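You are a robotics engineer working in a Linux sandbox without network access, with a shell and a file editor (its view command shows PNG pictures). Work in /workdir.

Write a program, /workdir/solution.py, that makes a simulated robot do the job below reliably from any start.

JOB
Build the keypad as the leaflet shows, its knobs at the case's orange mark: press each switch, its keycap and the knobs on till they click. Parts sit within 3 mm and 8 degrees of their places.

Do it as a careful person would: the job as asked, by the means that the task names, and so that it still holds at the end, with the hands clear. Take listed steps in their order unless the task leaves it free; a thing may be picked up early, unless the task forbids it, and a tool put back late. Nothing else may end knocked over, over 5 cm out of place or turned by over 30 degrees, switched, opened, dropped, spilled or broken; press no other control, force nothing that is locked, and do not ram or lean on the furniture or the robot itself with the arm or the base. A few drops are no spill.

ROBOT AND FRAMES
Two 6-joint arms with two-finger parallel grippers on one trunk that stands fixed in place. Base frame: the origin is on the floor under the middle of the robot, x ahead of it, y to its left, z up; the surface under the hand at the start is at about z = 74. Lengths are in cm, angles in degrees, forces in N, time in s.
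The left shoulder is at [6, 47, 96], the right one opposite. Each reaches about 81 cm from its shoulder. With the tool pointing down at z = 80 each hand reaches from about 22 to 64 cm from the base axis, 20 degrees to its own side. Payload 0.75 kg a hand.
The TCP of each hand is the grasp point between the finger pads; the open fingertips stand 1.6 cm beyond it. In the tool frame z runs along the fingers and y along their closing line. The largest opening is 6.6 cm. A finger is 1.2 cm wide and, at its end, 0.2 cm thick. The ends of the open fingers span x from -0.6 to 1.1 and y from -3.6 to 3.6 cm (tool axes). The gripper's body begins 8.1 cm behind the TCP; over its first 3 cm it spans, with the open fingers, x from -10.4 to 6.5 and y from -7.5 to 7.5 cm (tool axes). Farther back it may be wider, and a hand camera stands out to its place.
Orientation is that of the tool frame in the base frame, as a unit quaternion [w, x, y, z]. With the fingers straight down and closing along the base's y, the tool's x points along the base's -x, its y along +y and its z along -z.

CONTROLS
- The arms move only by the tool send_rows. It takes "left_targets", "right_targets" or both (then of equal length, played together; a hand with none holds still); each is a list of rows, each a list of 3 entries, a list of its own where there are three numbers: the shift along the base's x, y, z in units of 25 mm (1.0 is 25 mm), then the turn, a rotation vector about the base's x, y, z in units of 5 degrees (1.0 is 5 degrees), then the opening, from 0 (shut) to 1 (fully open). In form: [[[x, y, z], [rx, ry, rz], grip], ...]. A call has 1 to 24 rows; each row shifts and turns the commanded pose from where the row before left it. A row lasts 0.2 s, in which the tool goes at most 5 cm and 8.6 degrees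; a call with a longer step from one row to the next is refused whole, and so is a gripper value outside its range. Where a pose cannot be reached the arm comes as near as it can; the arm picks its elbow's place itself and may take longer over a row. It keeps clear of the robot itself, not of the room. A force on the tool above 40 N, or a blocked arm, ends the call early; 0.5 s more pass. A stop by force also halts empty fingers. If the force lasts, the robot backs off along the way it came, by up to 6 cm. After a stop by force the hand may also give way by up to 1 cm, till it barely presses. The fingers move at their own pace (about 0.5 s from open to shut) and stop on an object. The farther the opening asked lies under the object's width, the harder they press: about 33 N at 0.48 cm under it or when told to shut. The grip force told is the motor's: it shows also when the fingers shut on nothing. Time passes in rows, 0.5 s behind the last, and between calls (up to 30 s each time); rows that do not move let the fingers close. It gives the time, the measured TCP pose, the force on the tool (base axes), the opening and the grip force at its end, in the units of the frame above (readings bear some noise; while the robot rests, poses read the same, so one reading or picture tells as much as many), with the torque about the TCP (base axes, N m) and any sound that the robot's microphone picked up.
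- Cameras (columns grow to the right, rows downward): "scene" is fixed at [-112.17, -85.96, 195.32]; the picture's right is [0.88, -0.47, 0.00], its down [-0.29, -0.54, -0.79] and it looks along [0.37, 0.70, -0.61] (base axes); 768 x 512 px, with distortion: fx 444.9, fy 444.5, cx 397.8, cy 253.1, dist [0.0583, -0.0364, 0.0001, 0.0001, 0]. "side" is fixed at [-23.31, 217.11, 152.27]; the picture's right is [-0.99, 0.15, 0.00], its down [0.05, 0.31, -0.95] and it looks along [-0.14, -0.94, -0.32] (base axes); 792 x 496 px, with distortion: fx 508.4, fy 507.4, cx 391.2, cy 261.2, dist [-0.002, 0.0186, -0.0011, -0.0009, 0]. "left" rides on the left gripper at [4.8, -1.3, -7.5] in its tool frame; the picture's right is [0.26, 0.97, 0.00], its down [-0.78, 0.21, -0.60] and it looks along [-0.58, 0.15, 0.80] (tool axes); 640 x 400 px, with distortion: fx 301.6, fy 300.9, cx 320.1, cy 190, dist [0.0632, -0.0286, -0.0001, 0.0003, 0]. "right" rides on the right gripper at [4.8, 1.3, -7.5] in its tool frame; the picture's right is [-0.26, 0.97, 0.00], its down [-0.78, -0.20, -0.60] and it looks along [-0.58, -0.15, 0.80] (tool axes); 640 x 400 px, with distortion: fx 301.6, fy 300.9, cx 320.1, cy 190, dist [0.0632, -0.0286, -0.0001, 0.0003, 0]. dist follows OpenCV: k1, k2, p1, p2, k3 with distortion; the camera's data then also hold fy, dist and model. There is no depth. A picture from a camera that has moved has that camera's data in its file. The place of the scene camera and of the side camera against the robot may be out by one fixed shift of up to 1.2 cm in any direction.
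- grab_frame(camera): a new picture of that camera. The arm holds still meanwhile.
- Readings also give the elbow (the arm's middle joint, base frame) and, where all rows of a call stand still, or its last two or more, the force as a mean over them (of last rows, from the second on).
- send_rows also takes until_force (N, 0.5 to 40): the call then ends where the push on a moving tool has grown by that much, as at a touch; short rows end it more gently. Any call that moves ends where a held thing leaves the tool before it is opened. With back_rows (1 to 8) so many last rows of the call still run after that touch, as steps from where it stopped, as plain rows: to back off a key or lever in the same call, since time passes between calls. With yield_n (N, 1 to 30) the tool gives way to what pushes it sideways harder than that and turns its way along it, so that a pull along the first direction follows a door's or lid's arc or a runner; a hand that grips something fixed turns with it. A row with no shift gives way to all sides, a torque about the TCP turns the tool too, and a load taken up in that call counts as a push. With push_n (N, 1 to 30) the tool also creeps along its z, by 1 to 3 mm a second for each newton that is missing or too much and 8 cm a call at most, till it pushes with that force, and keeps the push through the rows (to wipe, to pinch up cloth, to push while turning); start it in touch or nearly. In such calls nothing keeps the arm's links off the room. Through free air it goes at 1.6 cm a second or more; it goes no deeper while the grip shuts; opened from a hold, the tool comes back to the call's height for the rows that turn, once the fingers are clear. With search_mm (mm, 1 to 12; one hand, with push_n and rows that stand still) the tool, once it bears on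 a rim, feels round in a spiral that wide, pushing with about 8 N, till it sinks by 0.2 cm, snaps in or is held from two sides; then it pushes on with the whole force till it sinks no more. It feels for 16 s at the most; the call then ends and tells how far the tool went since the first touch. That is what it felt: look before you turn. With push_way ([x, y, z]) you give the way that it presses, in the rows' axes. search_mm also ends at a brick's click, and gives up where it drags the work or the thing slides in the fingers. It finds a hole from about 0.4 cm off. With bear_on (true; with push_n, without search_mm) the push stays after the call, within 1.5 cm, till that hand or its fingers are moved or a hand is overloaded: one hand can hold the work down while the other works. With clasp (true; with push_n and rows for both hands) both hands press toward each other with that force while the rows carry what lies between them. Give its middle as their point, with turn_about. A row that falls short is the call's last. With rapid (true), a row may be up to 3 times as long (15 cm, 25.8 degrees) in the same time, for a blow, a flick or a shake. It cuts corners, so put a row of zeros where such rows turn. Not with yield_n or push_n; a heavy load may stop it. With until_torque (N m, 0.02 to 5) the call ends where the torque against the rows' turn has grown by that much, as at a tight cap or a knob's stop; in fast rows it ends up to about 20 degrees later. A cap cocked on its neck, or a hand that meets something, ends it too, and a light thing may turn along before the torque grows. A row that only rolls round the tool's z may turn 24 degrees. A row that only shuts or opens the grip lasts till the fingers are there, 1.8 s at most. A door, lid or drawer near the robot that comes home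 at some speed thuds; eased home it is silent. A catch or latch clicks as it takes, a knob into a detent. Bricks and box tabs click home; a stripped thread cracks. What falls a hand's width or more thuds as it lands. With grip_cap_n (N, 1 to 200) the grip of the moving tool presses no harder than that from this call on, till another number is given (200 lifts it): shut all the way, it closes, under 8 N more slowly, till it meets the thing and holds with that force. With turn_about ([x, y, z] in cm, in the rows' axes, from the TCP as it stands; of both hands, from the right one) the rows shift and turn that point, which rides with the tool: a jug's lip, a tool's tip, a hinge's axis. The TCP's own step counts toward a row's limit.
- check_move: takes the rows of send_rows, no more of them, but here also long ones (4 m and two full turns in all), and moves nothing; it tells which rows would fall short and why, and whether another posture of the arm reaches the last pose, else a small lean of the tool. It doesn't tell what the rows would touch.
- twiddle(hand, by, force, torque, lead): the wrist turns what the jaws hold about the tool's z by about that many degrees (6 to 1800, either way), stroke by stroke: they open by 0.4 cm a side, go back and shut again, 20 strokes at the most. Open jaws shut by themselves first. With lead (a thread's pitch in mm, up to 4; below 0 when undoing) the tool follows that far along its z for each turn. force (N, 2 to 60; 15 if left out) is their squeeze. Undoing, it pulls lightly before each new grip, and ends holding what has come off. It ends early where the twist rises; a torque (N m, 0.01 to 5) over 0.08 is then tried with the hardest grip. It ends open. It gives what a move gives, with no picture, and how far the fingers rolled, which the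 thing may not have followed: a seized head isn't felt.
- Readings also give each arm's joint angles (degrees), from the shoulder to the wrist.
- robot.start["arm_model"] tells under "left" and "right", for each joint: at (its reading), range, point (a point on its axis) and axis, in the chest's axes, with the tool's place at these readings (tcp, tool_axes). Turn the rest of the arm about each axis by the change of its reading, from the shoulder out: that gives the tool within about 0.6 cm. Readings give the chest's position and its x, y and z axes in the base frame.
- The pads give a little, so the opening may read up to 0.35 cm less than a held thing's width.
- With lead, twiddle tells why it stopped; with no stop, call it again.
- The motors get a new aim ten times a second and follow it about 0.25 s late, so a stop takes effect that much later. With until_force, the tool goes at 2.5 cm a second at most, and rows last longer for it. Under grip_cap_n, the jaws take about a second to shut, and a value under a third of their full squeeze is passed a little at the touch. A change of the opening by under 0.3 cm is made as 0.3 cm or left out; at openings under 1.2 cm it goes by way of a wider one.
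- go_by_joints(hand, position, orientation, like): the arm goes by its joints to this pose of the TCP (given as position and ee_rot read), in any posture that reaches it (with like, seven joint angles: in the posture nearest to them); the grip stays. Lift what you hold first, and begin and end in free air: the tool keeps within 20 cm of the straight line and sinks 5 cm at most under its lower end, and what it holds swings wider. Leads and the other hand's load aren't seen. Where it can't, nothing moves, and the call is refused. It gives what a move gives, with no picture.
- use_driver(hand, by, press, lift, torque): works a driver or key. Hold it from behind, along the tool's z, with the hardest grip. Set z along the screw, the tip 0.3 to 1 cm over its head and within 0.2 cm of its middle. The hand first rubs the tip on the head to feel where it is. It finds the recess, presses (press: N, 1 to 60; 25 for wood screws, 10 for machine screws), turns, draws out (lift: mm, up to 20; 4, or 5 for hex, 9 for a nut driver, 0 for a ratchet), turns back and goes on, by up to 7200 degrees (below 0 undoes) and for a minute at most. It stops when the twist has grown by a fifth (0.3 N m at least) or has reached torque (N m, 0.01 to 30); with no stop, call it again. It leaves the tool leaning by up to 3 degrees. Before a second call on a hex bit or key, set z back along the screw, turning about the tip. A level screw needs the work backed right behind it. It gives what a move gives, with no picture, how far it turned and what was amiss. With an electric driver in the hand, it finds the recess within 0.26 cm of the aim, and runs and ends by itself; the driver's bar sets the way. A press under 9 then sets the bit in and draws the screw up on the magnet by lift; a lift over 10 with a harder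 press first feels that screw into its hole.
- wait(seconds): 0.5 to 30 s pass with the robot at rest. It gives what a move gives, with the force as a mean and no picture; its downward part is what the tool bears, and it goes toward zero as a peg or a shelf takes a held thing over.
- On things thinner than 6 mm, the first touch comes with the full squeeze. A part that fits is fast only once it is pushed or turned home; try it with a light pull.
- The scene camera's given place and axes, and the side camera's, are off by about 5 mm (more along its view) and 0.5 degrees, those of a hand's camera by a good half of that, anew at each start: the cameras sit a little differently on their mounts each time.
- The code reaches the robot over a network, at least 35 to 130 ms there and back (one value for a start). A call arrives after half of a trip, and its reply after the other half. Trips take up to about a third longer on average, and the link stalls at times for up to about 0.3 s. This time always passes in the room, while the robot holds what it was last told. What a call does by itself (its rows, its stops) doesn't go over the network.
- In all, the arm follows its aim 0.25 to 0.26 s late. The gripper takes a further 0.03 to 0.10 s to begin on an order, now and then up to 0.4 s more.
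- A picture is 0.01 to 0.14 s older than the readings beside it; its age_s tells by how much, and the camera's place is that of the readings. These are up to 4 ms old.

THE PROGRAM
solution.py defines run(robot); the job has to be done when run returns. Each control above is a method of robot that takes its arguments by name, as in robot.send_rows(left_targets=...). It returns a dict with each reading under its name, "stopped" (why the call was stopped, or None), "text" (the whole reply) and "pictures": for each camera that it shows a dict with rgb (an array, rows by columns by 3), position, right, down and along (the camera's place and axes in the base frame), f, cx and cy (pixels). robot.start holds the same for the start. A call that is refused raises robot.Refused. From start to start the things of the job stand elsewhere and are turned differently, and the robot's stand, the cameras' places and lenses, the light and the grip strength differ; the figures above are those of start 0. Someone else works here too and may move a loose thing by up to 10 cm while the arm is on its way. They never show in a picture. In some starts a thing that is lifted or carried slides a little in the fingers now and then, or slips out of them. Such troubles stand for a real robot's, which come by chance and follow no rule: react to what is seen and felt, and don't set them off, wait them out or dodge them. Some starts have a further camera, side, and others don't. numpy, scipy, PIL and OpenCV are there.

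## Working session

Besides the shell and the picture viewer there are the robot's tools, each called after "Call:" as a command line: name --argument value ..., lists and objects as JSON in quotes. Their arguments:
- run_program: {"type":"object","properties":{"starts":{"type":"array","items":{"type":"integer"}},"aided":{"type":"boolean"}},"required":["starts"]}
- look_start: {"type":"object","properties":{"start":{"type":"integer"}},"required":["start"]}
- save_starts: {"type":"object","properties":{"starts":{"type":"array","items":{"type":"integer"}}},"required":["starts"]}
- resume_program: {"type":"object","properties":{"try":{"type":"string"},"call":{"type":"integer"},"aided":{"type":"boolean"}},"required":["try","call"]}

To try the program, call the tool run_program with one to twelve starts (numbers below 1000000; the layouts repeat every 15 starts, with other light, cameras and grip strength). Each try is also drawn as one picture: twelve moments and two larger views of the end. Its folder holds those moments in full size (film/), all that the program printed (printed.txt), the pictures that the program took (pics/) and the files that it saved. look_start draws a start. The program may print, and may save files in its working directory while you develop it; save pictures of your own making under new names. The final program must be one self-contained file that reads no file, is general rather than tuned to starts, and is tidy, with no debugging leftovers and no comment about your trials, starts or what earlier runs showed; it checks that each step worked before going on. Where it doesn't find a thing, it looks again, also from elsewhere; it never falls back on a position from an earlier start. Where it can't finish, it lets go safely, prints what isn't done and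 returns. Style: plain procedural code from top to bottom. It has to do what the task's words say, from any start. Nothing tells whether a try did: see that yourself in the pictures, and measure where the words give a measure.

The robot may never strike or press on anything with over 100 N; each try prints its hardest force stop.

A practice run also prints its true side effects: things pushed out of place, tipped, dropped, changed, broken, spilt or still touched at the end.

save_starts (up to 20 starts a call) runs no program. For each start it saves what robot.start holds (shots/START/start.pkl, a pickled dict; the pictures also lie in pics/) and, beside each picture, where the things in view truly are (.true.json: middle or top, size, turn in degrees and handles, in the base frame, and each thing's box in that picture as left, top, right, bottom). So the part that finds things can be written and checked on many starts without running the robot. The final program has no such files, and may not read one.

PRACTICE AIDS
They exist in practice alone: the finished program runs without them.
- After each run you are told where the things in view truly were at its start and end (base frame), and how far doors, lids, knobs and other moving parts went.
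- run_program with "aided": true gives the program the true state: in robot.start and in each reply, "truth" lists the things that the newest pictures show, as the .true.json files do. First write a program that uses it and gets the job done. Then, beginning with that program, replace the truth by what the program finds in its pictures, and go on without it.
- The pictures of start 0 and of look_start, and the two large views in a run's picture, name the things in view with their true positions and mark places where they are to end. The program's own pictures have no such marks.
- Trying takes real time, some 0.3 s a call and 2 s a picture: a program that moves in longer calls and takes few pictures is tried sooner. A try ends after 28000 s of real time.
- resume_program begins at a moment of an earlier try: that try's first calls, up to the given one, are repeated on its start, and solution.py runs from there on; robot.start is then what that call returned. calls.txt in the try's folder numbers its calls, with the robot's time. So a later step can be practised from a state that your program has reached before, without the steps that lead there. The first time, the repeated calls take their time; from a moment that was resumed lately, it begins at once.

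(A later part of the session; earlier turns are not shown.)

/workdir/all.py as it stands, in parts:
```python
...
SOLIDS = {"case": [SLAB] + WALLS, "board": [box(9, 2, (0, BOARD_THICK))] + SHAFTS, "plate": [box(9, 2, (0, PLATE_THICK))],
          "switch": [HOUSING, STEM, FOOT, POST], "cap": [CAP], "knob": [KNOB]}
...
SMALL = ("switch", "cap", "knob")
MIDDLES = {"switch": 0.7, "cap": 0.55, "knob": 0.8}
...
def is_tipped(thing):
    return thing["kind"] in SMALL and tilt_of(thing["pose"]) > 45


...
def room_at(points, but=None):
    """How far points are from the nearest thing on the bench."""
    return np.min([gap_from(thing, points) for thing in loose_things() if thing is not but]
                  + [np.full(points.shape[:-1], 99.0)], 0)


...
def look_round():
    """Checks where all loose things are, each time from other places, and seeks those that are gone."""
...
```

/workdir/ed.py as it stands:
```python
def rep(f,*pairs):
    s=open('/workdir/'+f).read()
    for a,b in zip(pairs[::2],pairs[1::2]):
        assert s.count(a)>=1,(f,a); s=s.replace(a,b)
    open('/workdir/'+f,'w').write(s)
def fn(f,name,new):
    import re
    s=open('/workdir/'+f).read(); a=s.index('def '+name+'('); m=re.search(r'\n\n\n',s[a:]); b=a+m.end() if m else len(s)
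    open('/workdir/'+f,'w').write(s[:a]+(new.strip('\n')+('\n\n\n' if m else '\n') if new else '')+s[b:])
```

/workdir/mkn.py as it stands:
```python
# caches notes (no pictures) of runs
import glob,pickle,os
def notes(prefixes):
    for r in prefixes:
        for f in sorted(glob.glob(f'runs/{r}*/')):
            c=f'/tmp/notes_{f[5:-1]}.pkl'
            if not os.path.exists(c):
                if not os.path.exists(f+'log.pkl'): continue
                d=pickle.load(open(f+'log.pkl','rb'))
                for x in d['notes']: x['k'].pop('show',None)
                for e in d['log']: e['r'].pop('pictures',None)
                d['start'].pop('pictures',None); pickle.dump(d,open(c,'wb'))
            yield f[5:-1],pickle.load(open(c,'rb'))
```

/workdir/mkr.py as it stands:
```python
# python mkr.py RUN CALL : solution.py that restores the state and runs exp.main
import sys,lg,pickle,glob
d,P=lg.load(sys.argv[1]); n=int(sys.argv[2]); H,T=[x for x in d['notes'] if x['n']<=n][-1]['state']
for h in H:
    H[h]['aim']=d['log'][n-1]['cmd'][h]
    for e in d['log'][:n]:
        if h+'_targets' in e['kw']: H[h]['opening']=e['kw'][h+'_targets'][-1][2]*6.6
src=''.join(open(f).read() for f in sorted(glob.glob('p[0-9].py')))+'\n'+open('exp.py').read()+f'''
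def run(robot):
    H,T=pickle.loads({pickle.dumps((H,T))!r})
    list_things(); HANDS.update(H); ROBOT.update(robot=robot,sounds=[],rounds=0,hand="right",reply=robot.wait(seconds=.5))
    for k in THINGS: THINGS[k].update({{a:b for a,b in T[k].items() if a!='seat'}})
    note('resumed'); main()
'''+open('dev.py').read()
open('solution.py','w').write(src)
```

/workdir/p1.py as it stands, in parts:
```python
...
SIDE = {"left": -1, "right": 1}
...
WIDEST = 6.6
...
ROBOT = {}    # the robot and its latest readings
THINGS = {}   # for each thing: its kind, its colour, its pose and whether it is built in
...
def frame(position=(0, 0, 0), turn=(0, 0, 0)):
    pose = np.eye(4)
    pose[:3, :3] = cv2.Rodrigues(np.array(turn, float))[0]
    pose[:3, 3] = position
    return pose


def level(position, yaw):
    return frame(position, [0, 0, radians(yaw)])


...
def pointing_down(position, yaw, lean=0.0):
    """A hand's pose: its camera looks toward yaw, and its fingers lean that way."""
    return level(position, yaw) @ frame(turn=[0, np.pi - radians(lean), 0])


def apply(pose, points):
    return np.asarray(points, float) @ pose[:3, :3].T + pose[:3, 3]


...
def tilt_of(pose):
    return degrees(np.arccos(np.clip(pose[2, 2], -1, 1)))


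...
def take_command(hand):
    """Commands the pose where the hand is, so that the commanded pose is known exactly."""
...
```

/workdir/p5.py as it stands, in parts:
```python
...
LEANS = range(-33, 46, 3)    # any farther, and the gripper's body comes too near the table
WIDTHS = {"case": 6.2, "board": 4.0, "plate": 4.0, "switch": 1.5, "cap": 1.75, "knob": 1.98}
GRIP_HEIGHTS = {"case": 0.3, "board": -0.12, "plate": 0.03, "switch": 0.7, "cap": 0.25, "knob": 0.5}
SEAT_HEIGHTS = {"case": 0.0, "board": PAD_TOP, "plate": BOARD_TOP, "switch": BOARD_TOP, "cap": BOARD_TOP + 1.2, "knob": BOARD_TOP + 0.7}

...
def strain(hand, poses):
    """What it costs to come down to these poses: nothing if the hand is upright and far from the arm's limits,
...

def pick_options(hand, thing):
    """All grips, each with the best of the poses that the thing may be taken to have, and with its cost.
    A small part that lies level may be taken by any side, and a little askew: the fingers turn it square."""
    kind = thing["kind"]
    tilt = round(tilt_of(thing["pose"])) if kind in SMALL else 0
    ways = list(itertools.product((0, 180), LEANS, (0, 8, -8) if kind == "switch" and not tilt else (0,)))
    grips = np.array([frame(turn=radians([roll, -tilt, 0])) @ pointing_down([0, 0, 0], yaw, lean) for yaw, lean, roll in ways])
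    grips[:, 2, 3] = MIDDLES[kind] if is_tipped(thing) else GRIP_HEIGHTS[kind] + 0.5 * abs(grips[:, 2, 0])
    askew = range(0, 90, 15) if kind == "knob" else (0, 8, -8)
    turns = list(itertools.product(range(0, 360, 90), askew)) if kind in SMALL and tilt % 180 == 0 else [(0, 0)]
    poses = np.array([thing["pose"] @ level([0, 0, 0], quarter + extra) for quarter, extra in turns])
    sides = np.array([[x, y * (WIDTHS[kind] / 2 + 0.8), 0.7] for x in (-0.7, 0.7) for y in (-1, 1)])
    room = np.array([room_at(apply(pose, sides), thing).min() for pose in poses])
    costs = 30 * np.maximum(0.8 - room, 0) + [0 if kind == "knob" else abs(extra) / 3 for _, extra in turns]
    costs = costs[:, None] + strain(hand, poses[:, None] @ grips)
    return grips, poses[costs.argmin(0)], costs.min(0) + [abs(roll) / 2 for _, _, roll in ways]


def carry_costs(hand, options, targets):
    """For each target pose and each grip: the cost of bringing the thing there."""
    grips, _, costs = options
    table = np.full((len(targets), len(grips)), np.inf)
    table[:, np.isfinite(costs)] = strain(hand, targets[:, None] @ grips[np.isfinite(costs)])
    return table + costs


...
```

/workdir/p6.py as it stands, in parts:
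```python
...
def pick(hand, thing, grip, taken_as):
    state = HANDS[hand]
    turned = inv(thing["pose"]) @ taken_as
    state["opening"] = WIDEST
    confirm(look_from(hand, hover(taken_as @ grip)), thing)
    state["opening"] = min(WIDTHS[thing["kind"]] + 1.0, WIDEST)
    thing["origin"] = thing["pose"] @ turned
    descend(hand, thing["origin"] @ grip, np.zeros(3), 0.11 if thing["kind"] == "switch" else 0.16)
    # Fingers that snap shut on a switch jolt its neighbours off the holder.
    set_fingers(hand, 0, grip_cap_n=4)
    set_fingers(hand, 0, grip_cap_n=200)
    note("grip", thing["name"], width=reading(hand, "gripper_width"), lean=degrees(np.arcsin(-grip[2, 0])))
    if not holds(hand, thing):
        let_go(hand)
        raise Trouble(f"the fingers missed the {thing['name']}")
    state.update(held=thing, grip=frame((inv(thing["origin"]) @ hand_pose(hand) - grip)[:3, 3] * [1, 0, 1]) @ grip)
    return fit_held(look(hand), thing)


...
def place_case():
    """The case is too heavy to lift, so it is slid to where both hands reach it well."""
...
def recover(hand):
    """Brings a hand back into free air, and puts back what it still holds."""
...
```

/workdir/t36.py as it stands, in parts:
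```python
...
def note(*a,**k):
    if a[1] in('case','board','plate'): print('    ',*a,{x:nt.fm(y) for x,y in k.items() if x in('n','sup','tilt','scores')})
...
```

View /workdir/runs/040_start45/film.png

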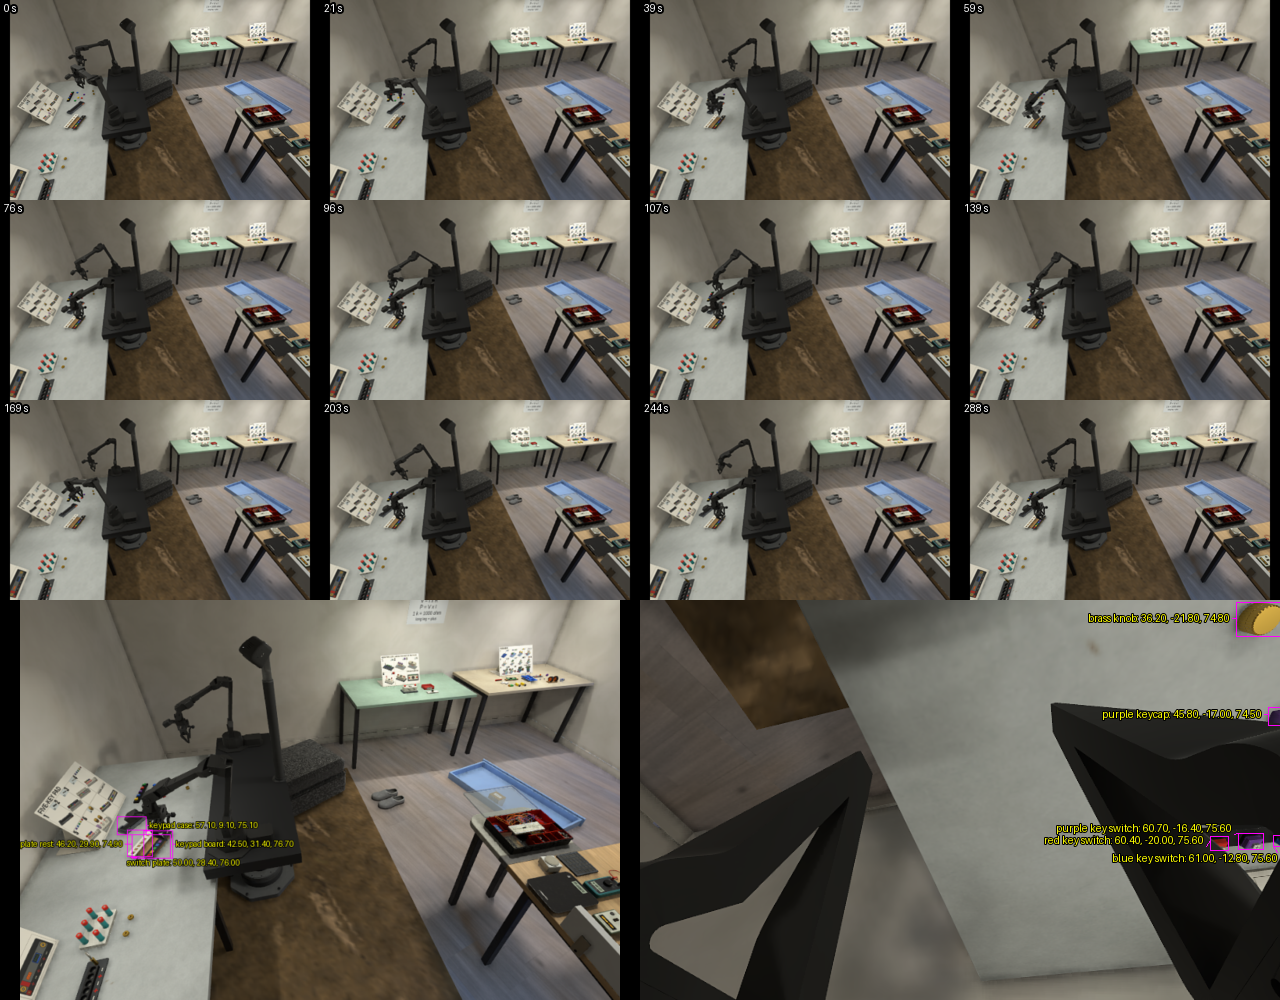

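```bash
cd /workdir && python - <<'E'
from ed import *
fn('p5.py','pick_options','''
def pick_options(hand, thing):
    """The grips that the hand can take, each with the best of the poses that the thing may be taken to have, and with
    its cost. A small part that lies level may be taken by any side, and askew: the fingers turn it square."""
    kind = thing["kind"]
    tilt = round(tilt_of(thing["pose"])) if kind in SMALL else 0
    rolls = (0, 8, -8) if kind == "switch" and not tilt else (0,)
    ways = list(itertools.product(GRIP_PLACES.get(kind, (0,)), rolls, (0, 180), LEANS))
    grips = np.array([frame([x, 0, 0], radians([roll, -tilt, 0])) @ pointing_down([0, 0, 0], yaw, lean)
                      for x, roll, yaw, lean in ways])
    grips[:, 2, 3] = MIDDLES[kind] if is_tipped(thing) else GRIP_HEIGHTS[kind] + 0.5 * abs(grips[:, 2, 0])
    turns = list(itertools.product(range(0, 360, 90), ASKEW[kind])) if kind in SMALL and tilt % 180 == 0 else [(0, 0)]
    poses = np.array([thing["pose"] @ level([0, 0, 0], quarter + askew) for quarter, askew in turns])
    sides = np.array([[x, y * (WIDTHS[kind] / 2 + 0.8), 0.7] for x in (-0.7, 0.7) for y in (-1, 1)])
    room = np.array([room_at(apply(pose, sides), thing).min() for pose in poses])
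    costs = 30 * np.maximum(0.8 - room, 0) + [0 if kind == "knob" else abs(askew) / 3 for _, askew in turns]
    costs = costs[:, None] + strain(hand, poses[:, None] @ grips) + [3 * abs(x) + abs(roll) / 2 for x, roll, _, _ in ways]
    possible = np.isfinite(costs).any(0)
    return grips[possible], poses[costs.argmin(0)][possible], costs.min(0)[possible]
''')
fn('p5.py','carry_costs','''
def carry_costs(hand, options, targets):
    """For each target pose and each grip: the cost of bringing the thing there."""
    grips, _, costs = options
    return costs + strain(hand, targets[:, None] @ grips)
''')
rep('p5.py','''    possible = np.isfinite(costs).any(0)
''','''    possible = np.isfinite(costs).any(0)
    possible[0] = True    # there is always an option, if only at an endless cost
''','SEAT_HEIGHTS = {','''GRIP_PLACES = {"case": (0, 4, -4, 8, -8), "board": (0, 4, -4), "plate": (0, 4, -4)}
ASKEW = {"switch": (0, 8, -8), "cap": (0, 8, -8, 18, -18, 30, -30), "knob": range(0, 90, 15)}
SEAT_HEIGHTS = {''')
rep('p6.py','''    state["opening"] = min(WIDTHS[thing["kind"]] + 1.0, WIDEST)
''','''    state["opening"] = min(np.ptp(apply(inv(turned), SOLIDS[thing["kind"]][0])[:, 1]) + 1.0, WIDEST)
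''')
E
cat > exp.py <<'E'
def main():
    for h in SIDE: take_command(h)
    case=THINGS['case']; case['done']=False
    for i in range(3):
        try:
            place_case()
        except Trouble as e:
            note('TROUBLE',str(e)); recover(ROBOT['hand']); look_round()
        if case['done']: break
E
python mkr.py 040_start45/ 142; python nt.py 040_start49/ . 72 100 | cut -c1-200
```

```text
#72 c251 pressed red switch [snap] fz=[11 12 14] f=[-3.70 -9.80 14.20] at=[-0.10 0.04 0.07]
#73 c257 home red switch n=89 sup=1.00 d=[-0.01 0.06 0.00 -0.00 0.01 -0.69] far=0.07
#74 c257 begin yellow switch 
#75 c257 plan yellow switch 2.85 right 
#76 c262 fit yellow switch True n=82 sup=0.98 moved=[0.03 -0.04 0.00] yaw=-1.51 tilt=0.00
#77 c267 descend right 0 miss=[0.18 0.05 -0.01]
#78 c273 descend right 1 miss=[0.22 0.04 0.06]
#79 c279 descend right 2 miss=[0.31 0.05 0.03]
#80 c285 descend right 3 miss=[0.27 0.05 0.27]
#81 c286 TROUBLE the right hand can't get down to its place 
#82 c291 plan yellow switch 2.73 right 
#83 c294 fit yellow switch True n=82 sup=0.98 moved=[-0.02 0.00 0.00] yaw=-1.32 tilt=0.00
#84 c299 descend right 0 miss=[0.28 -0.01 0.31]
#85 c305 descend right 1 miss=[0.07 0.01 0.09]
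#86 c307 grip yellow switch width=1.46 lean=-24.00
#87 c309 held yellow switch n=58 sup=0.93 d=[-0.03 -0.02 0.01 10.52 -0.39 -0.01] tilt=10.36
#88 c311 TROUBLE the right hand can't reach that far 
#89 c316 held yellow switch n=59 sup=0.93 d=[-0.00 0.01 -0.03 -3.76 -0.73 0.01] tilt=3.87
#90 c321 descend right 0 miss=[-0.46 -0.14 -0.53]
#91 c327 descend right 1 miss=[-0.11 -0.06 -0.06]
#92 c330 sunk 3 at=[-0.09 0.02 0.05] f=[4.80 0.80 8.30]
#93 c349 examined yellow switch 0.92 3 at=[64.45 -21.37 74.80] tilt=0.00 yaw=60.00 lift=0.10
#94 c349 plan yellow switch 2.49 right 
#95 c353 fit yellow switch True n=82 sup=0.95 moved=[-0.06 -0.01 0.00] yaw=2.35 tilt=0.00
#96 c358 descend right 0 miss=[-0.07 -0.07 -0.05]
#97 c360 grip yellow switch width=1.46 lean=-24.00
#98 c362 held yellow switch n=53 sup=0.89 d=[-0.01 -0.00 0.00 7.25 -0.53 -0.07] tilt=7.29
#99 c368 held yellow switch n=53 sup=0.98 d=[0.00 0.01 -0.02 1.17 -0.81 -0.02] tilt=1.63
```

Call:
resume_program --try "040_start45" --call 142 --aided true

```text
start 45: the program ran to its end; ended at 285 s after 32 calls; force stops 0; side effects: none; picture: runs/041_start45/film.png
truly, at the start (base frame, cm): keypad case middle [50.3, 6.7, 75.1], turned -123.0 degrees; keypad board middle [42.5, 31.4, 76.7], turned -112.0 degrees; switch plate middle [50.0, 28.4, 76.0], turned -112.0 degrees; red key switch middle [60.4, -20.0, 75.6], turned -95.0 degrees; yellow key switch middle [61.3, -9.3, 75.6], turned -95.0 degrees; green key switch middle [60.1, -23.6, 75.6], turned -95.0 degrees; blue key switch middle [61.0, -12.8, 75.6], turned -95.0 degrees; purple key switch middle [60.7, -16.4, 75.6], turned -95.0 degrees; red keycap middle [47.4, -10.3, 74.5], turned 129.0 degrees; yellow keycap middle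 [51.5, -11.9, 74.5], turned 167.0 degrees; green keycap middle [53.9, -6.8, 74.5], turned -24.0 degrees; blue keycap middle [54.4, -22.9, 74.5], turned 54.0 degrees; purple keycap middle [45.8, -17.0, 74.5], turned -3.0 degrees; brass knob middle [34.7, -15.3, 74.8], turned -86.0 degrees; brass knob middle [36.2, -21.8, 74.8], turned -85.0 degrees; plate rest middle [46.2, 29.9, 74.9], turned -112.0 degrees
truly, at the end (base frame, cm): keypad case middle [33.9, -1.4, 75.1], turned -45.0 degrees; keypad board middle [42.5, 31.4, 76.7], turned -112.0 degrees; switch plate middle [50.0, 28.4, 76.0], turned -112.0 degrees; red key switch middle [60.4, -20.0, 75.6], turned -95.0 degrees; yellow key switch middle [61.3, -9.3, 75.6], turned -95.0 degrees; green key switch middle [60.1, -23.6, 75.6], turned -95.0 degrees; blue key switch middle [61.0, -12.8, 75.6], turned -95.0 degrees; purple key switch middle [60.7, -16.4, 75.6], turned -95.0 degrees; red keycap middle [47.4, -10.3, 74.5], turned 129.0 degrees; yellow keycap middle [51.5, -11.9, 74.5], turned 167.0 degrees; green keycap middle [53.9, -6.8, 74.5], turned -24.0 degrees; blue keycap middle [54.4, -22.9, 74.5], turned 54.0 degrees; purple keycap middle [45.8, -17.0, 74.5], turned -3.0 degrees; brass knob middle [34.7, -15.3, 74.8], turned -86.0 degrees; brass knob middle [36.2, -21.8, 74.8], turned -85.0 degrees; switch holder middle [60.7, -16.4, 74.4], turned -95.0 degrees
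[]
```

```bash
cd /workdir && python nt.py 041_start45/ . | cut -c1-200 | head -40; cat tr.py | head -20
```

```text
#0 c1 resumed 
#1 c3 slide 471.55 right [-24.64 -10.88 84.00] [] 
#2 c8 fit case True n=185 sup=0.84 moved=[0.04 -0.05 0.07] yaw=0.11 tilt=0.02
#3 c13 descend right 0 miss=[0.10 0.19 0.17]
#4 c19 descend right 1 miss=[0.05 0.08 -0.10]
#5 c21 grip case width=6.17 lean=-33.00
#6 c23 held case n=129 sup=0.78 d=[-0.03 0.00 -0.24 0.48 4.35 -0.08] tilt=3.84
#7 c32 fit case True n=191 sup=0.84 moved=[0.12 0.25 0.09] yaw=-1.74 tilt=0.02
#8 c32 slide 0.25 right [-1.45 -0.45 0.00] [] 
# python tr.py RUN hand a b [thing] : hand track in the thing's seat frame
from off import *
d,P=lg.load(sys.argv[1]); h=sys.argv[2]; a,b=int(sys.argv[3]),int(sys.argv[4])
H,T=[x for x in d['notes'] if x['n']<=a][-1]['state']; HANDS.update(H); F=T['case']['pose']@T[sys.argv[5]]['seat'] if len(sys.argv)>5 else np.eye(4)
if len(sys.argv)>6: F=T[sys.argv[5]]['pose']
for i in range(a,b):
    e=d['log'][i-1]
    if 'left_position' not in e['r']: continue
    ROBOT['reply']=e['r']; A=true_pose(h,inverse(h,e['cmd'][h]))
    print(i,e['tag'][1],(inv(F)@hand_pose(h))[:3,3],'aim',(inv(F)@A)[:3,3],'F',np.round(F[:3,:3].T@reading(h,'ft_force')),reading(h,'gripper_width'),np.round(degrees(read_joints(h)),1),e['r'].get('heard') or '')
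```

```bash
cd /workdir && python tr.py 040_start49/ right 261 306 | cut -c1-150; cat ds.py; python ds.py 034 040
```

```text
261 look_from [ 64.68 -21.42  80.79] aim [ 64.99 -21.39  81.41] F [6. 2. 4.] 6.58 [ 17.7  67.3  37.2  22.5  58.9 126.4] 
263 glide [ 64.86 -21.63  79.38] aim [ 64.99 -21.39  81.41] F [5. 1. 4.] 2.46 [ 17.6  68.4  37.7  22.3  57.1 127.6] 
264 steer [ 64.81 -21.61  78.64] aim [ 65.03 -21.42  80.01] F [7. 2. 4.] 2.46 [ 17.6  68.6  38.8  22.7  55.5 126.8] 
265 steer [ 64.76 -21.53  77.55] aim [ 64.93 -21.35  79.14] F [8. 1. 3.] 2.46 [ 17.7  69.6  39.   23.   54.4 126.4] 
266 steer [ 64.57 -21.58  76.48] aim [ 64.85 -21.28  78.1 ] F [-7. -2.  4.] 2.46 [ 17.7  70.4  39.5  23.3  53.6 125.9] 
267 steer [ 64.5  -21.56  75.81] aim [ 64.81 -21.26  77.25] F [-8. -3.  4.] 2.46 [ 17.7  71.1  39.5  23.5  53.1 125.7] 
268 rise [ 64.59 -21.64  82.7 ] aim [ 64.85 -21.23  76.6 ] F [-5. -1. -7.] 2.46 [ 17.7  66.3  35.1  21.2  62.7 130.1] 
269 glide [ 64.86 -21.51  79.48] aim [ 65.42 -21.39  86.72] F [6. 1. 5.] 2.46 [ 17.8  68.4  37.6  22.1  57.1 127.9] 
270 steer [ 64.76 -21.56  78.57] aim [ 65.03 -21.42  80.01] F [7. 3. 4.] 2.46 [ 17.8  68.7  38.7  22.4  55.7 127.2] 
271 steer [ 64.62 -21.59  77.34] aim [ 64.93 -21.41  79.05] F [-2. -1.  4.] 2.46 [ 17.8  69.8  39.   22.7  54.7 126.8] 
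272 steer [ 64.5  -21.57  76.57] aim [ 64.88 -21.36  78.08] F [-9. -3.  4.] 2.46 [ 17.8  70.5  39.   22.8  54.3 126.6] 
273 steer [ 64.46 -21.55  75.74] aim [ 64.91 -21.32  77.44] F [-14.  -4.   4.] 2.46 [ 17.8  71.3  39.   23.   53.6 126.4] 
274 rise [ 64.5  -21.61  82.81] aim [ 64.99 -21.28  76.7 ] F [-6. -1. -8.] 2.46 [ 17.9  66.2  35.   20.6  63.  130.8] 
275 glide [ 64.84 -21.41  79.48] aim [ 65.38 -21.37  86.72] F [7. 3. 4.] 2.46 [ 17.9  68.1  38.3  22.3  56.4 127.5] 
276 steer [ 64.77 -21.49  78.63] aim [ 65.03 -21.42  80.01] F [8. 3. 4.] 2.46 [ 17.8  68.5  39.1  22.6  55.2 126.8] 
277 steer [ 64.69 -21.52  77.51] aim [ 64.94 -21.45  79.04] F [8. 3. 4.] 2.46 [ 17.8  69.3  39.8  23.   53.8 126.2] 
278 steer [ 64.43 -21.54  76.25] aim [ 64.88 -21.45  78.01] F [-16.  -4.   5.] 2.46 [ 17.8  70.5  39.8  23.3  53.4 125.8] 
279 steer [ 64.36 -21.56  75.77] aim [ 64.86 -21.43  77.21] F [-23.  -8.   5.] 2.46 [ 17.8  71.1  39.6  23.4  53.4 125.8] 
280 rise [ 64.43 -21.68  82.82] aim [ 64.98 -21.42  76.79] F [-1. -1. -7.] 2.46 [ 17.7  66.   35.4  21.   62.9 130.2] 
281 glide [ 64.68 -21.43  79.28] aim [ 65.28 -21.38  86.71] F [-3. -1.  4.] 2.46 [ 17.7  68.3  38.1  22.6  56.9 127.3] 
282 steer [ 64.73 -21.44  78.64] aim [ 65.03 -21.42  80.01] F [6. 2. 4.] 2.46 [ 17.7  69.   38.1  22.9  56.2 126.8] 
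283 steer [ 64.72 -21.42  77.81] aim [ 65.02 -21.45  79.25] F [7. 2. 5.] 2.46 [ 17.7  69.6  38.6  23.2  55.1 126.3] 
284 steer [ 64.53 -21.45  76.39] aim [ 64.98 -21.48  78.22] F [-6. -2.  4.] 2.46 [ 17.7  70.8  39.   23.6  54.  125.6] 
285 steer [ 64.4  -21.56  75.54] aim [ 64.95 -21.5   77.11] F [-19.  -6.   5.] 2.46 [ 17.6  71.6  39.   23.7  53.7 125.4] 
286 rise [ 64.45 -21.72  82.87] aim [ 65.02 -21.53  76.55] F [-4. -1. -7.] 2.46 [ 17.6  66.5  34.3  21.   64.1 130.2] 
287 set_fingers [ 64.51 -21.64  83.23] aim [ 65.33 -21.38  86.72] F [10.  3. -4.] 3.86 [ 17.6  66.2  34.2  21.3  64.1 130.1] 
288 rise [ 64.26 -21.66  83.2 ] aim [ 65.33 -21.38  86.72] F [-8. -2. -7.] 3.86 [ 17.6  66.1  34.3  21.4  64.7 130. ] 
289 set_fingers [ 64.28 -21.66  83.43] aim [ 65.04 -21.47  86.74] F [-10.  -2.  -6.] 6.56 [ 17.6  66.1  33.9  21.4  65.1 130. ] 
290 rise [ 64.17 -21.76  83.6 ] aim [ 65.04 -21.47  86.74] F [-11.  -4.  -6.] 6.56 [ 17.6  66.   33.5  21.   65.9 130.2] 
291 recover [ 63.81 -21.89  83.57] aim [ 64.79 -21.5   86.72] F [-28.  -9.  -1.] 6.56 [ 17.6  66.2  33.   20.7  67.5 130.7] 
292 glide [ 64.94 -21.61  80.85] aim [ 64.19 -21.77  84.6 ] F [8. 2. 5.] 6.56 [ 17.6  67.2  37.2  22.   58.5 128.2] 
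293 look_from [ 64.92 -21.6   80.8 ] aim [ 65.03 -21.42  81.42] F [6. 2. 4.] 6.56 [ 17.6  67.2  37.3  22.   58.4 128.2] 
295 glide [ 64.8  -21.67  79.23] aim [ 65.03 -21.42  81.42] F [9. 2. 4.] 2.56 [ 17.7  67.8  39.2  22.3  55.7 128.3] 
296 steer [ 64.74 -21.65  78.64] aim [ 65.02 -21.42  80.02] F [-2. -2.  4.] 2.56 [ 17.7  68.4  39.3  22.4  55.2 128.3] 
297 steer [ 64.79 -21.52  77.77] aim [ 64.95 -21.33  79.29] F [6. 1. 3.] 2.56 [ 17.8  69.1  39.6  22.7  53.9 128. ] 
298 steer [ 64.56 -21.47  76.63] aim [ 64.9  -21.25  78.26] F [2. 0. 5.] 2.56 [ 17.9  69.9  40.4  23.1  52.7 127.2] 
299 steer [ 64.38 -21.5   75.5 ] aim [ 64.82 -21.24  77.21] F [-15.  -5.   4.] 2.56 [ 17.9  70.9  40.5  23.4  52.  126.9] 
300 rise [ 64.54 -21.64  82.89] aim [ 64.86 -21.25  76.42] F [-5. -2. -7.] 2.56 [ 17.8  65.7  35.8  20.8  62.2 131.5] 
301 glide [ 64.72 -21.54  79.43] aim [ 65.31 -21.32  86.72] F [ 2. -0.  4.] 2.56 [ 17.9  67.4  39.6  22.1  55.5 128.8] 
302 steer [ 64.68 -21.55  78.38] aim [ 65.02 -21.42  80.02] F [-6. -2.  4.] 2.56 [ 17.9  68.4  39.8  22.3  54.6 128.4] 
303 steer [ 64.68 -21.54  77.87] aim [ 64.98 -21.4   79.1 ] F [ 3. -0.  5.] 2.56 [ 17.9  68.9  39.8  22.5  54.1 128.2] 
304 steer [ 64.67 -21.53  76.6 ] aim [ 64.97 -21.37  78.32] F [ 2. -0.  5.] 2.56 [ 17.9  70.2  39.8  22.9  53.  127.5] 
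305 steer [ 64.59 -21.53  75.72] aim [ 64.95 -21.34  77.17] F [-5. -1.  4.] 2.56 [ 17.9  71.   39.8  23.1  52.3 127.2] 
from off import *
from mkn import notes
M=[];Hd=[]
for r,d in notes(sys.argv[1:]):
    for x in d['notes']:
        tag=d['log'][x['n']-1]['tag']
        if x['a'][0]=='descend':
            h=x['a'][1]; p=np.array(d['log'][x['n']-1]['r'][h+'_position']); M.append([x['a'][2],*(level([0,0,0],-bearing(h,p))[:3,:3]@-x['k']['miss']),d['log'][x['n']-1]['r'][h+'_joint angles'][3]-11.2,h=='left'])
        if x['a'][0]=='held' and 'pick' not in tag and (norm(x['k']['d'][:3])>.1 or x['k']['sup']<.55): print(r,x['n'],x['a'],x['k'])
M=np.array(M)
for nm,m in [(f'try{a}',M[:,0]==a) for a in range(4)]+[(f'elb{a}',(M[:,0]==0)&(M[:,4]>=a)&(M[:,4]<b)) for a,b in((0,40),(40,50),(50,60),(60,70),(70,80),(80,140))]+[('left',(M[:,0]==0)&(M[:,5]==1))]:
    if m.any(): print(nm,m.sum(),'mean',M[m,1:4].mean(0),'sd',M[m,1:4].std(0),'lat',np.percentile(np.hypot(M[m,1],M[m,2]),[50,90,100]))
034_start36 173 ('held', 'plate') {'n': 256, 'sup': np.float64(0.73046875), 'd': array([ 0.07,  0.01, -0.42,  0.06,  0.03,  0.15]), 'tilt': np.float64(0.2935013024038793)}
040_start49 183 ('held', 'plate') {'n': 249, 'sup': np.float64(0.891566265060241), 'd': array([-0.09,  0.  , -0.19,  0.05,  1.09, -0.03]), 'tilt': np.float64(0.7573342765029987)}
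040_start55 179 ('held', 'plate') {'n': 240, 'sup': np.float64(0.7166666666666667), 'd': array([-0.  ,  0.  , -0.46, -0.08, -0.93, -0.08]), 'tilt': np.float64(0.5291635713706626)}
040_start55 988 ('held', 'blue switch') {'n': 44, 'sup': np.float64(0.5227272727272727), 'd': array([ 0.03,  0.  ,  0.01,  0.49, -0.15, -0.08]), 'tilt': np.float64(169.64502876542772)}
try0 204 mean [-0.03  0.01  0.01] sd [0.1  0.05 0.11] lat [0.07 0.18 0.48]
try1 43 mean [-0.06  0.01 -0.01] sd [0.09 0.06 0.11] lat [0.1  0.19 0.22]
try2 10 mean [-0.09 -0.   -0.02] sd [0.14 0.07 0.16] lat [0.14 0.25 0.32]
try3 4 mean [-0.14 -0.   -0.04] sd [0.08 0.05 0.15] lat [0.13 0.24 0.28]
elb0 17 mean [0.02 0.01 0.11] sd [0.16 0.04 0.16] lat [0.12 0.2  0.48]
elb40 44 mean [-0.05  0.02 -0.02] sd [0.1  0.05 0.11] lat [0.08 0.18 0.29]
elb50 54 mean [-0.02  0.01  0.02] sd [0.11 0.04 0.11] lat [0.06 0.19 0.44]
elb60 40 mean [-0.03  0.01  0.  ] sd [0.08 0.05 0.1 ] lat [0.07 0.13 0.27]
elb70 23 mean [-0.03  0.03  0.01] sd [0.11 0.04 0.08] lat [0.08 0.21 0.26]
elb80 26 mean [-0.02 -0.    0.01] sd [0.06 0.05 0.07] lat [0.05 0.11 0.18]
left 49 mean [0.   0.01 0.03] sd [0.07 0.04 0.09] lat [0.05 0.11 0.29]
```

```bash
cd /workdir && python nt.py 040_start55/ 'held plate' ; python nt.py 040_start49/ 'held plate|held yellow sw'; cat ms.py; python ms.py 0 2 760 040_55:47,50
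```

```text
#48 c169 held plate n=240 sup=0.96 d=[0.01 -0.00 -0.02 -0.05 0.09 0.17] tilt=0.24
#50 c179 held plate n=240 sup=0.72 d=[-0.00 0.00 -0.46 -0.08 -0.93 -0.08] tilt=0.53
#48 c171 held plate n=246 sup=0.98 d=[-0.03 -0.00 -0.04 -0.01 -0.08 -0.02] tilt=0.26
#51 c183 held plate n=249 sup=0.89 d=[-0.09 0.00 -0.19 0.05 1.09 -0.03] tilt=0.76
#87 c309 held yellow switch n=58 sup=0.93 d=[-0.03 -0.02 0.01 10.52 -0.39 -0.01] tilt=10.36
#89 c316 held yellow switch n=59 sup=0.93 d=[-0.00 0.01 -0.03 -3.76 -0.73 0.01] tilt=3.87
#98 c362 held yellow switch n=53 sup=0.89 d=[-0.01 -0.00 0.00 7.25 -0.53 -0.07] tilt=7.29
#99 c368 held yellow switch n=53 sup=0.98 d=[0.00 0.01 -0.02 1.17 -0.81 -0.02] tilt=1.63
# python ms.py box cols width RUN:id,id ... : overlays from several runs
import sys,lg,cv2
from dv import zoom,tile
box=eval(sys.argv[1]) or (0,0,640,400); cols=int(sys.argv[2]); W=int(sys.argv[3]); ims=[]
for a in sys.argv[4:]:
  r,ids=a.split(':'); d,P=lg.load(r.replace('_','_start')+'/' if 'start' not in r else r)
  for i in eval('['+ids+']'):
    x=d['notes'][int(i)]
    if i!=int(i): pic,u=[p for p in P if p['i']>=x['n']][0]['pic'],[]
    else: pic,u=x['k'].get('show') or ([p for p in P if p['i']<x['n']][-1]['pic'],[])
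    im=zoom(pic['rgb'],box,W/cols/(box[2]-box[0]),pts=[(u,(0,255,0))] if len(u) else [],gamma=.75,ticks=False); cv2.putText(im,r+' %g '%i+' '.join(map(str,x['a'][:2])),(4,16),0,.5,(0,255,255)); ims.append(im)
tile(ims,cols)
```

View /workdir/v/a.png

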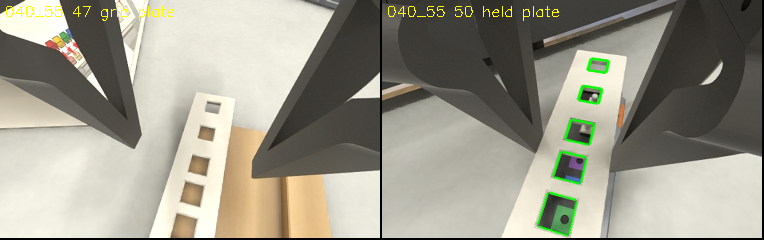

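```bash
cd /workdir && python ms.py "(200,0,460,330)" 3 1560 040_55:48,50 040_49:51
```

```text
(no output)
```

View /workdir/v/a.png

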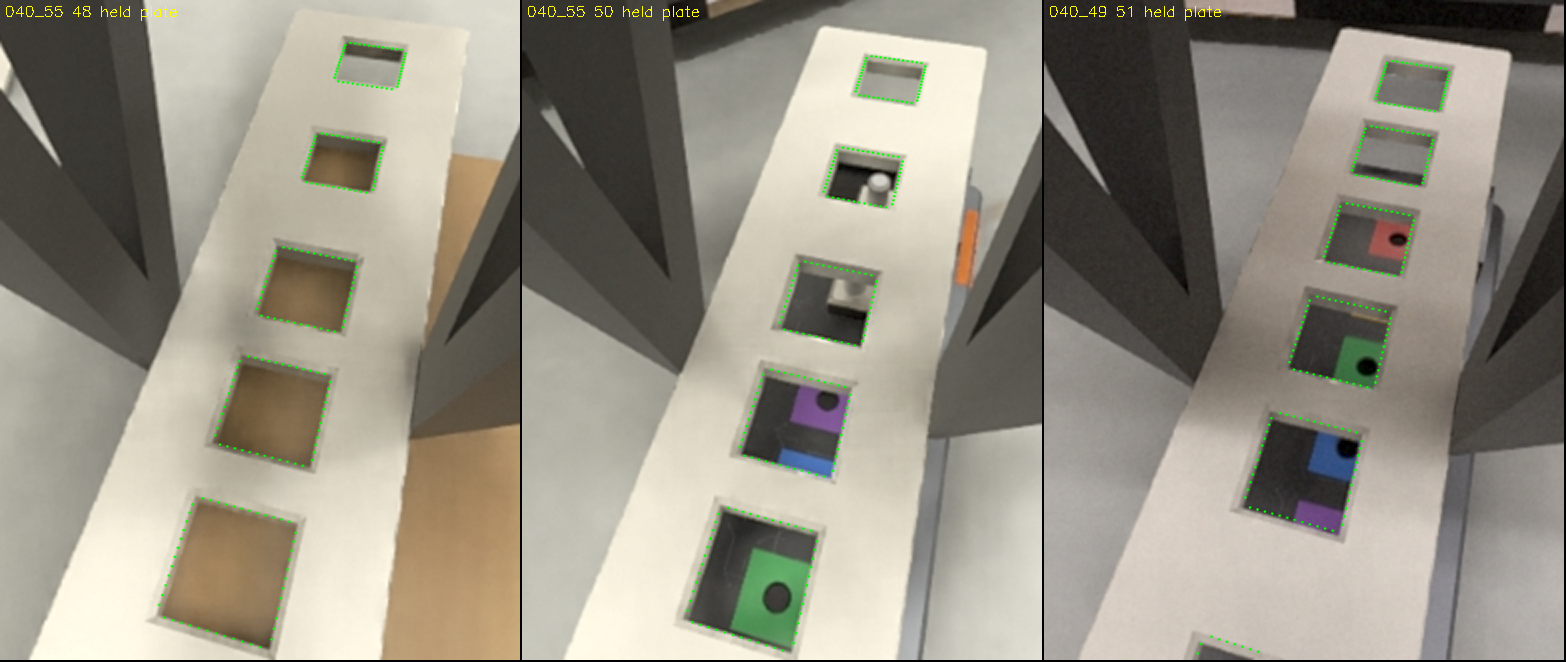

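```bash
cd /workdir && cat > t44.py <<'E'
from off import *
from mkn import notes
for r,d in notes(sys.argv[2:]):
    out=[]
    for i,x in enumerate(d['notes']):
        if x['a'][:2]==('held',sys.argv[1]):
            H=x['state'][0]; h=[h for h in H if H[h]['held']][0]
            out.append('g%.2f dz%.2f dx%.2f p%.1f s%.2f w%.2f F%.0f'%(H[h]['grip'][2,3],x['k']['d'][2],x['k']['d'][0],x['k']['d'][4],x['k']['sup'],d['log'][x['n']-2]['r'][h+'_gripper_width'],d['log'][x['n']-2]['r'][h+'_gripper_force']))
    if out: print(r,' | '.join(out))
E
python t44.py plate 02 03 04 2>&1 | tail -30; python t44.py board 03 04
```

```text
Traceback (most recent call last):
  File "/workdir/t44.py", line 7, in <module>
    H=x['state'][0]; h=[h for h in H if H[h]['held']][0]
                                        ~~~~^^^^^^^^
KeyError: 'held'
030_start30 g-0.16 dz0.01 dx0.06 p0.0 s1.00 w3.92 F33 | g-0.17 dz-0.01 dx-0.00 p0.1 s0.98 w3.92 F33
030_start31 g0.02 dz0.02 dx0.06 p-0.2 s1.00 w3.94 F20 | g-0.01 dz0.00 dx0.00 p0.0 s1.00 w3.94 F20
030_start32 g-0.01 dz0.07 dx0.02 p-0.1 s1.00 w3.91 F33 | g-0.08 dz0.01 dx0.01 p-0.2 s0.96 w3.91 F33
030_start33 g-0.03 dz0.00 dx-0.00 p0.7 s1.00 w3.91 F33 | g-0.03 dz-0.01 dx0.02 p-0.0 s1.00 w3.91 F33
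030_start34 g-0.09 dz0.00 dx-0.03 p0.1 s0.99 w3.92 F33 | g-0.10 dz-0.01 dx-0.00 p0.2 s0.92 w3.92 F33
030_start37 g-0.22 dz-0.00 dx-0.04 p-0.0 s1.00 w3.94 F28 | g-0.22 dz0.00 dx0.01 p0.1 s1.00 w3.94 F28
033_start14 g-0.08 dz0.04 dx-0.04 p0.1 s1.00 w3.94 F23 | g0.01 dz0.00 dx-0.03 p0.1 s1.00 w3.94 F23 | g0.01 dz-0.00 dx0.00 p0.0 s1.00 w3.94 F23 | g0.01 dz0.00 dx0.00 p0.0 s1.00 w3.94 F23 | g0.01 dz0.01 dx-0.02 p0.2 s1.00 w3.90 F22 | g-0.00 dz0.00 dx-0.00 p0.0 s1.00 w3.94 F23 | g-0.01 dz-0.01 dx0.00 p-0.0 s1.00 w3.94 F23 | g-0.06 dz0.00 dx-0.01 p0.2 s1.00 w3.94 F23 | g-0.06 dz-0.00 dx0.00 p0.0 s1.00 w3.94 F23 | g-0.06 dz-0.00 dx0.00 p0.0 s1.00 w3.94 F24 | g-0.15 dz-0.00 dx0.00 p0.1 s1.00 w3.94 F23 | g-0.15 dz0.00 dx-0.00 p0.0 s1.00 w3.94 F23 | g-0.15 dz-0.21 dx-0.01 p2.7 s1.00 w3.94 F23
033_start22 g-0.03 dz-0.00 dx-0.04 p0.0 s1.00 w3.92 F29 | g-0.03 dz0.00 dx-0.00 p-0.1 s0.98 w3.92 F28
033_start33 g-0.10 dz-0.01 dx0.01 p0.7 s1.00 w3.91 F33 | g-0.08 dz-0.01 dx0.02 p-0.0 s1.00 w3.91 F33
033_start36 g0.01 dz-0.01 dx-0.00 p0.4 s0.99 w3.94 F31 | g0.03 dz-0.02 dx-0.00 p0.1 s1.00 w3.94 F30
033_start38 g-0.00 dz-0.01 dx0.00 p0.3 s1.00 w3.91 F33 | g0.01 dz-0.13 dx-0.01 p3.6 s1.00 w3.91 F33
033_start39 g-0.11 dz-0.02 dx-0.03 p0.3 s1.00 w3.91 F32 | g-0.09 dz0.00 dx0.00 p-0.4 s0.89 w3.91 F32
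033_start42 g0.08 dz0.03 dx0.01 p-0.1 s0.99 w3.92 F34 | g0.05 dz0.00 dx0.00 p0.0 s0.99 w3.92 F33
033_start43 g0.02 dz0.05 dx0.03 p0.1 s0.99 w3.94 F22 | g-0.03 dz-0.01 dx-0.00 p0.0 s1.00 w3.94 F22 | g-0.02 dz-0.01 dx-0.01 p0.1 s0.99 w3.94 F22 | g-0.07 dz0.05 dx0.02 p0.1 s1.00 w3.94 F23 | g-0.13 dz-0.01 dx-0.00 p0.1 s1.00 w3.94 F22 | g-0.12 dz-0.01 dx-0.01 p0.1 s1.00 w3.94 F23 | g-0.18 dz-0.01 dx0.01 p0.2 s1.00 w3.94 F22 | g-0.17 dz-0.01 dx-0.01 p0.1 s1.00 w3.94 F22 | g-0.16 dz-0.01 dx-0.01 p0.0 s1.00 w3.94 F22 | g-0.00 dz0.01 dx0.04 p0.1 s1.00 w3.94 F22 | g-0.01 dz-0.02 dx-0.01 p0.1 s1.00 w3.94 F22 | g0.00 dz-0.01 dx-0.01 p0.0 s1.00 w3.94 F22 | g-0.01 dz0.02 dx0.02 p0.1 s1.00 w3.94 F22 | g-0.02 dz-0.01 dx-0.00 p0.1 s1.00 w3.94 F22 | g-0.01 dz-0.01 dx-0.01 p0.0 s1.00 w3.94 F22
034_start14 g-0.13 dz0.01 dx-0.03 p-0.2 s1.00 w3.94 F24 | g-0.14 dz0.00 dx0.00 p0.0 s1.00 w3.94 F23
034_start22 g-0.08 dz-0.02 dx-0.00 p-0.2 s1.00 w3.92 F28 | g-0.06 dz0.00 dx-0.01 p0.1 s1.00 w3.92 F28
034_start36 g-0.17 dz0.04 dx0.06 p0.1 s1.00 w3.90 F31 | g-0.21 dz-0.00 dx-0.01 p0.0 s0.98 w3.90 F30
034_start38 g-0.16 dz-0.01 dx-0.00 p0.3 s1.00 w3.91 F33 | g-0.14 dz0.00 dx-0.00 p0.1 s1.00 w3.91 F33
040_start49 g-0.29 dz-0.02 dx0.02 p-0.1 s0.99 w3.92 F26 | g-0.27 dz-0.01 dx-0.01 p0.2 s0.89 w3.92 F26
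040_start55 g-0.18 dz-0.01 dx-0.01 p-0.1 s1.00 w3.92 F30 | g-0.17 dz0.00 dx0.00 p-0.0 s0.96 w3.92 F31
```

```bash
cd /workdir && python t44.py plate 028 029 03 04 2>&1 | cut -c1-260 | tail -30; python tr.py 040_start55/ left 160 190 | cut -c1-110
```

```text
Traceback (most recent call last):
  File "/workdir/t44.py", line 7, in <module>
    H=x['state'][0]; h=[h for h in H if H[h]['held']][0]
                                        ~~~~^^^^^^^^
KeyError: 'held'
161 glide [59.94 30.39 79.51] aim [60.01 30.48 81.32] F [ 2. -2.  5.] 5.02 [-18.5  64.9  40.4   0.4  73.9  84.
162 steer [59.75 30.62 78.58] aim [60.07 30.48 79.92] F [ 6. -3.  5.] 5.02 [-18.3  65.   42.1   0.4  72.2  84.
163 steer [59.78 30.66 77.68] aim [59.95 30.57 78.93] F [ 6. -2.  4.] 5.02 [-18.3  65.8  42.3   0.4  71.1  84.
164 steer [59.71 30.68 76.71] aim [59.93 30.55 77.97] F [ 1. -1.  4.] 5.02 [-18.3  66.6  42.6   0.4  70.2  84.
165 steer [59.69 30.68 75.82] aim [59.89 30.52 77.01] F [ 5. -2.  4.] 5.02 [-18.3  67.3  43.1   0.4  68.9  84.
166 set_fingers [59.64 30.67 75.7 ] aim [59.88 30.47 76.14] F [-2.  0.  4.] 3.98 [-18.3  67.4  43.1   0.4  68.
167 set_fingers [59.64 30.67 75.69] aim [59.88 30.47 76.14] F [-1.  1.  5.] 3.94 [-18.3  67.4  43.1   0.4  68.
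168 pick [59.64 30.67 75.69] aim [59.88 30.47 76.14] F [-1.  1.  5.] 3.94 [-18.3  67.4  43.1   0.4  68.9  84.6
170 rise [59.63 30.76 82.98] aim [59.88 30.47 76.14] F [-4.  0. -8.] 3.94 [-18.3  62.9  37.5   0.4  80.1  84.6
171 travel [47.52  6.98 85.12] aim [60.48 30.44 86.44] F [-15.  15.  -4.] 3.94 [ -43.1   62.5   34.1   -3.5   
172 travel [45.5   4.84 84.88] aim [47.59  6.56 86.51] F [ 5. -2.  2.] 3.94 [ -45.9   62.5   34.6   -4.2   80.
173 look_past_load [45.47  4.81 84.88] aim [45.53  4.27 86.53] F [-3.  3. -1.] 3.94 [ -45.9   62.5   34.6   -4
175 travel [38.69  1.7  84.39] aim [45.53  4.27 86.53] F [ 16. -20.  -1.] 3.94 [-54.   60.3  39.6  -2.8  78.8 
176 travel [34.17 -1.18 83.67] aim [38.96  1.1  87.39] F [ 12. -19.  -3.] 3.94 [-59.8  58.4  44.8  -1.8  75.3 
177 glide [34.37 -1.54 80.84] aim [34.32 -1.7  86.52] F [ 2. -5.  5.] 3.94 [-59.8  59.1  49.   -1.8  67.9 163.
178 look_from [34.34 -1.52 80.78] aim [34.35 -1.74 81.3 ] F [ 1. -0.  4.] 3.94 [-59.8  59.2  49.   -1.8  67.9 
180 glide [34.37 -1.6  80.24] aim [34.35 -1.74 81.3 ] F [ 4. -5.  5.] 3.94 [-59.8  59.7  49.2  -1.8  67.1 164.
181 steer [34.29 -1.44 79.32] aim [34.35 -1.74 80.65] F [ 3. -4.  4.] 3.94 [-59.8  60.   50.4  -1.8  65.5 164.
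182 steer [34.2  -1.4  78.22] aim [34.23 -1.65 79.65] F [ 3. -3.  4.] 3.94 [-59.8  60.9  50.9  -1.8  64.3 164.
183 steer [34.19 -1.35 77.45] aim [34.15 -1.64 78.67] F [ 4. -5.  4.] 3.94 [-59.8  61.4  51.4  -1.8  63.2 164.
184 steer [34.17 -1.38 76.61] aim [34.12 -1.64 77.89] F [ 3. -4.  4.] 3.94 [-59.9  62.2  51.6  -1.8  62.1 164.
185 steer [34.17 -1.4  76.11] aim [34.1  -1.68 77.  ] F [ 2. -2.  9.] 3.94 [-59.9  62.7  51.7  -1.8  61.5 164.
186 set_fingers [34.14 -1.28 75.72] aim [34.08 -1.69 76.29] F [-3.  5.  4.] 6.43 [-59.9  63.1  51.7  -1.7  61.
187 rise [34.24 -1.32 83.08] aim [34.08 -1.69 76.29] F [-2.  3. -8.] 6.43 [-59.8  57.9  46.9  -1.7  72.3 163.9
188 set_fingers [34.25 -1.35 83.15] aim [34.65 -2.02 86.44] F [ 0.  1. -7.] 6.43 [-59.8  57.8  46.9  -1.7  72.
189 glide [34.27 -1.52 80.89] aim [34.65 -2.02 86.44] F [ 4. -5.  4.] 6.43 [-59.9  58.9  49.3  -1.7  67.8 163.
```

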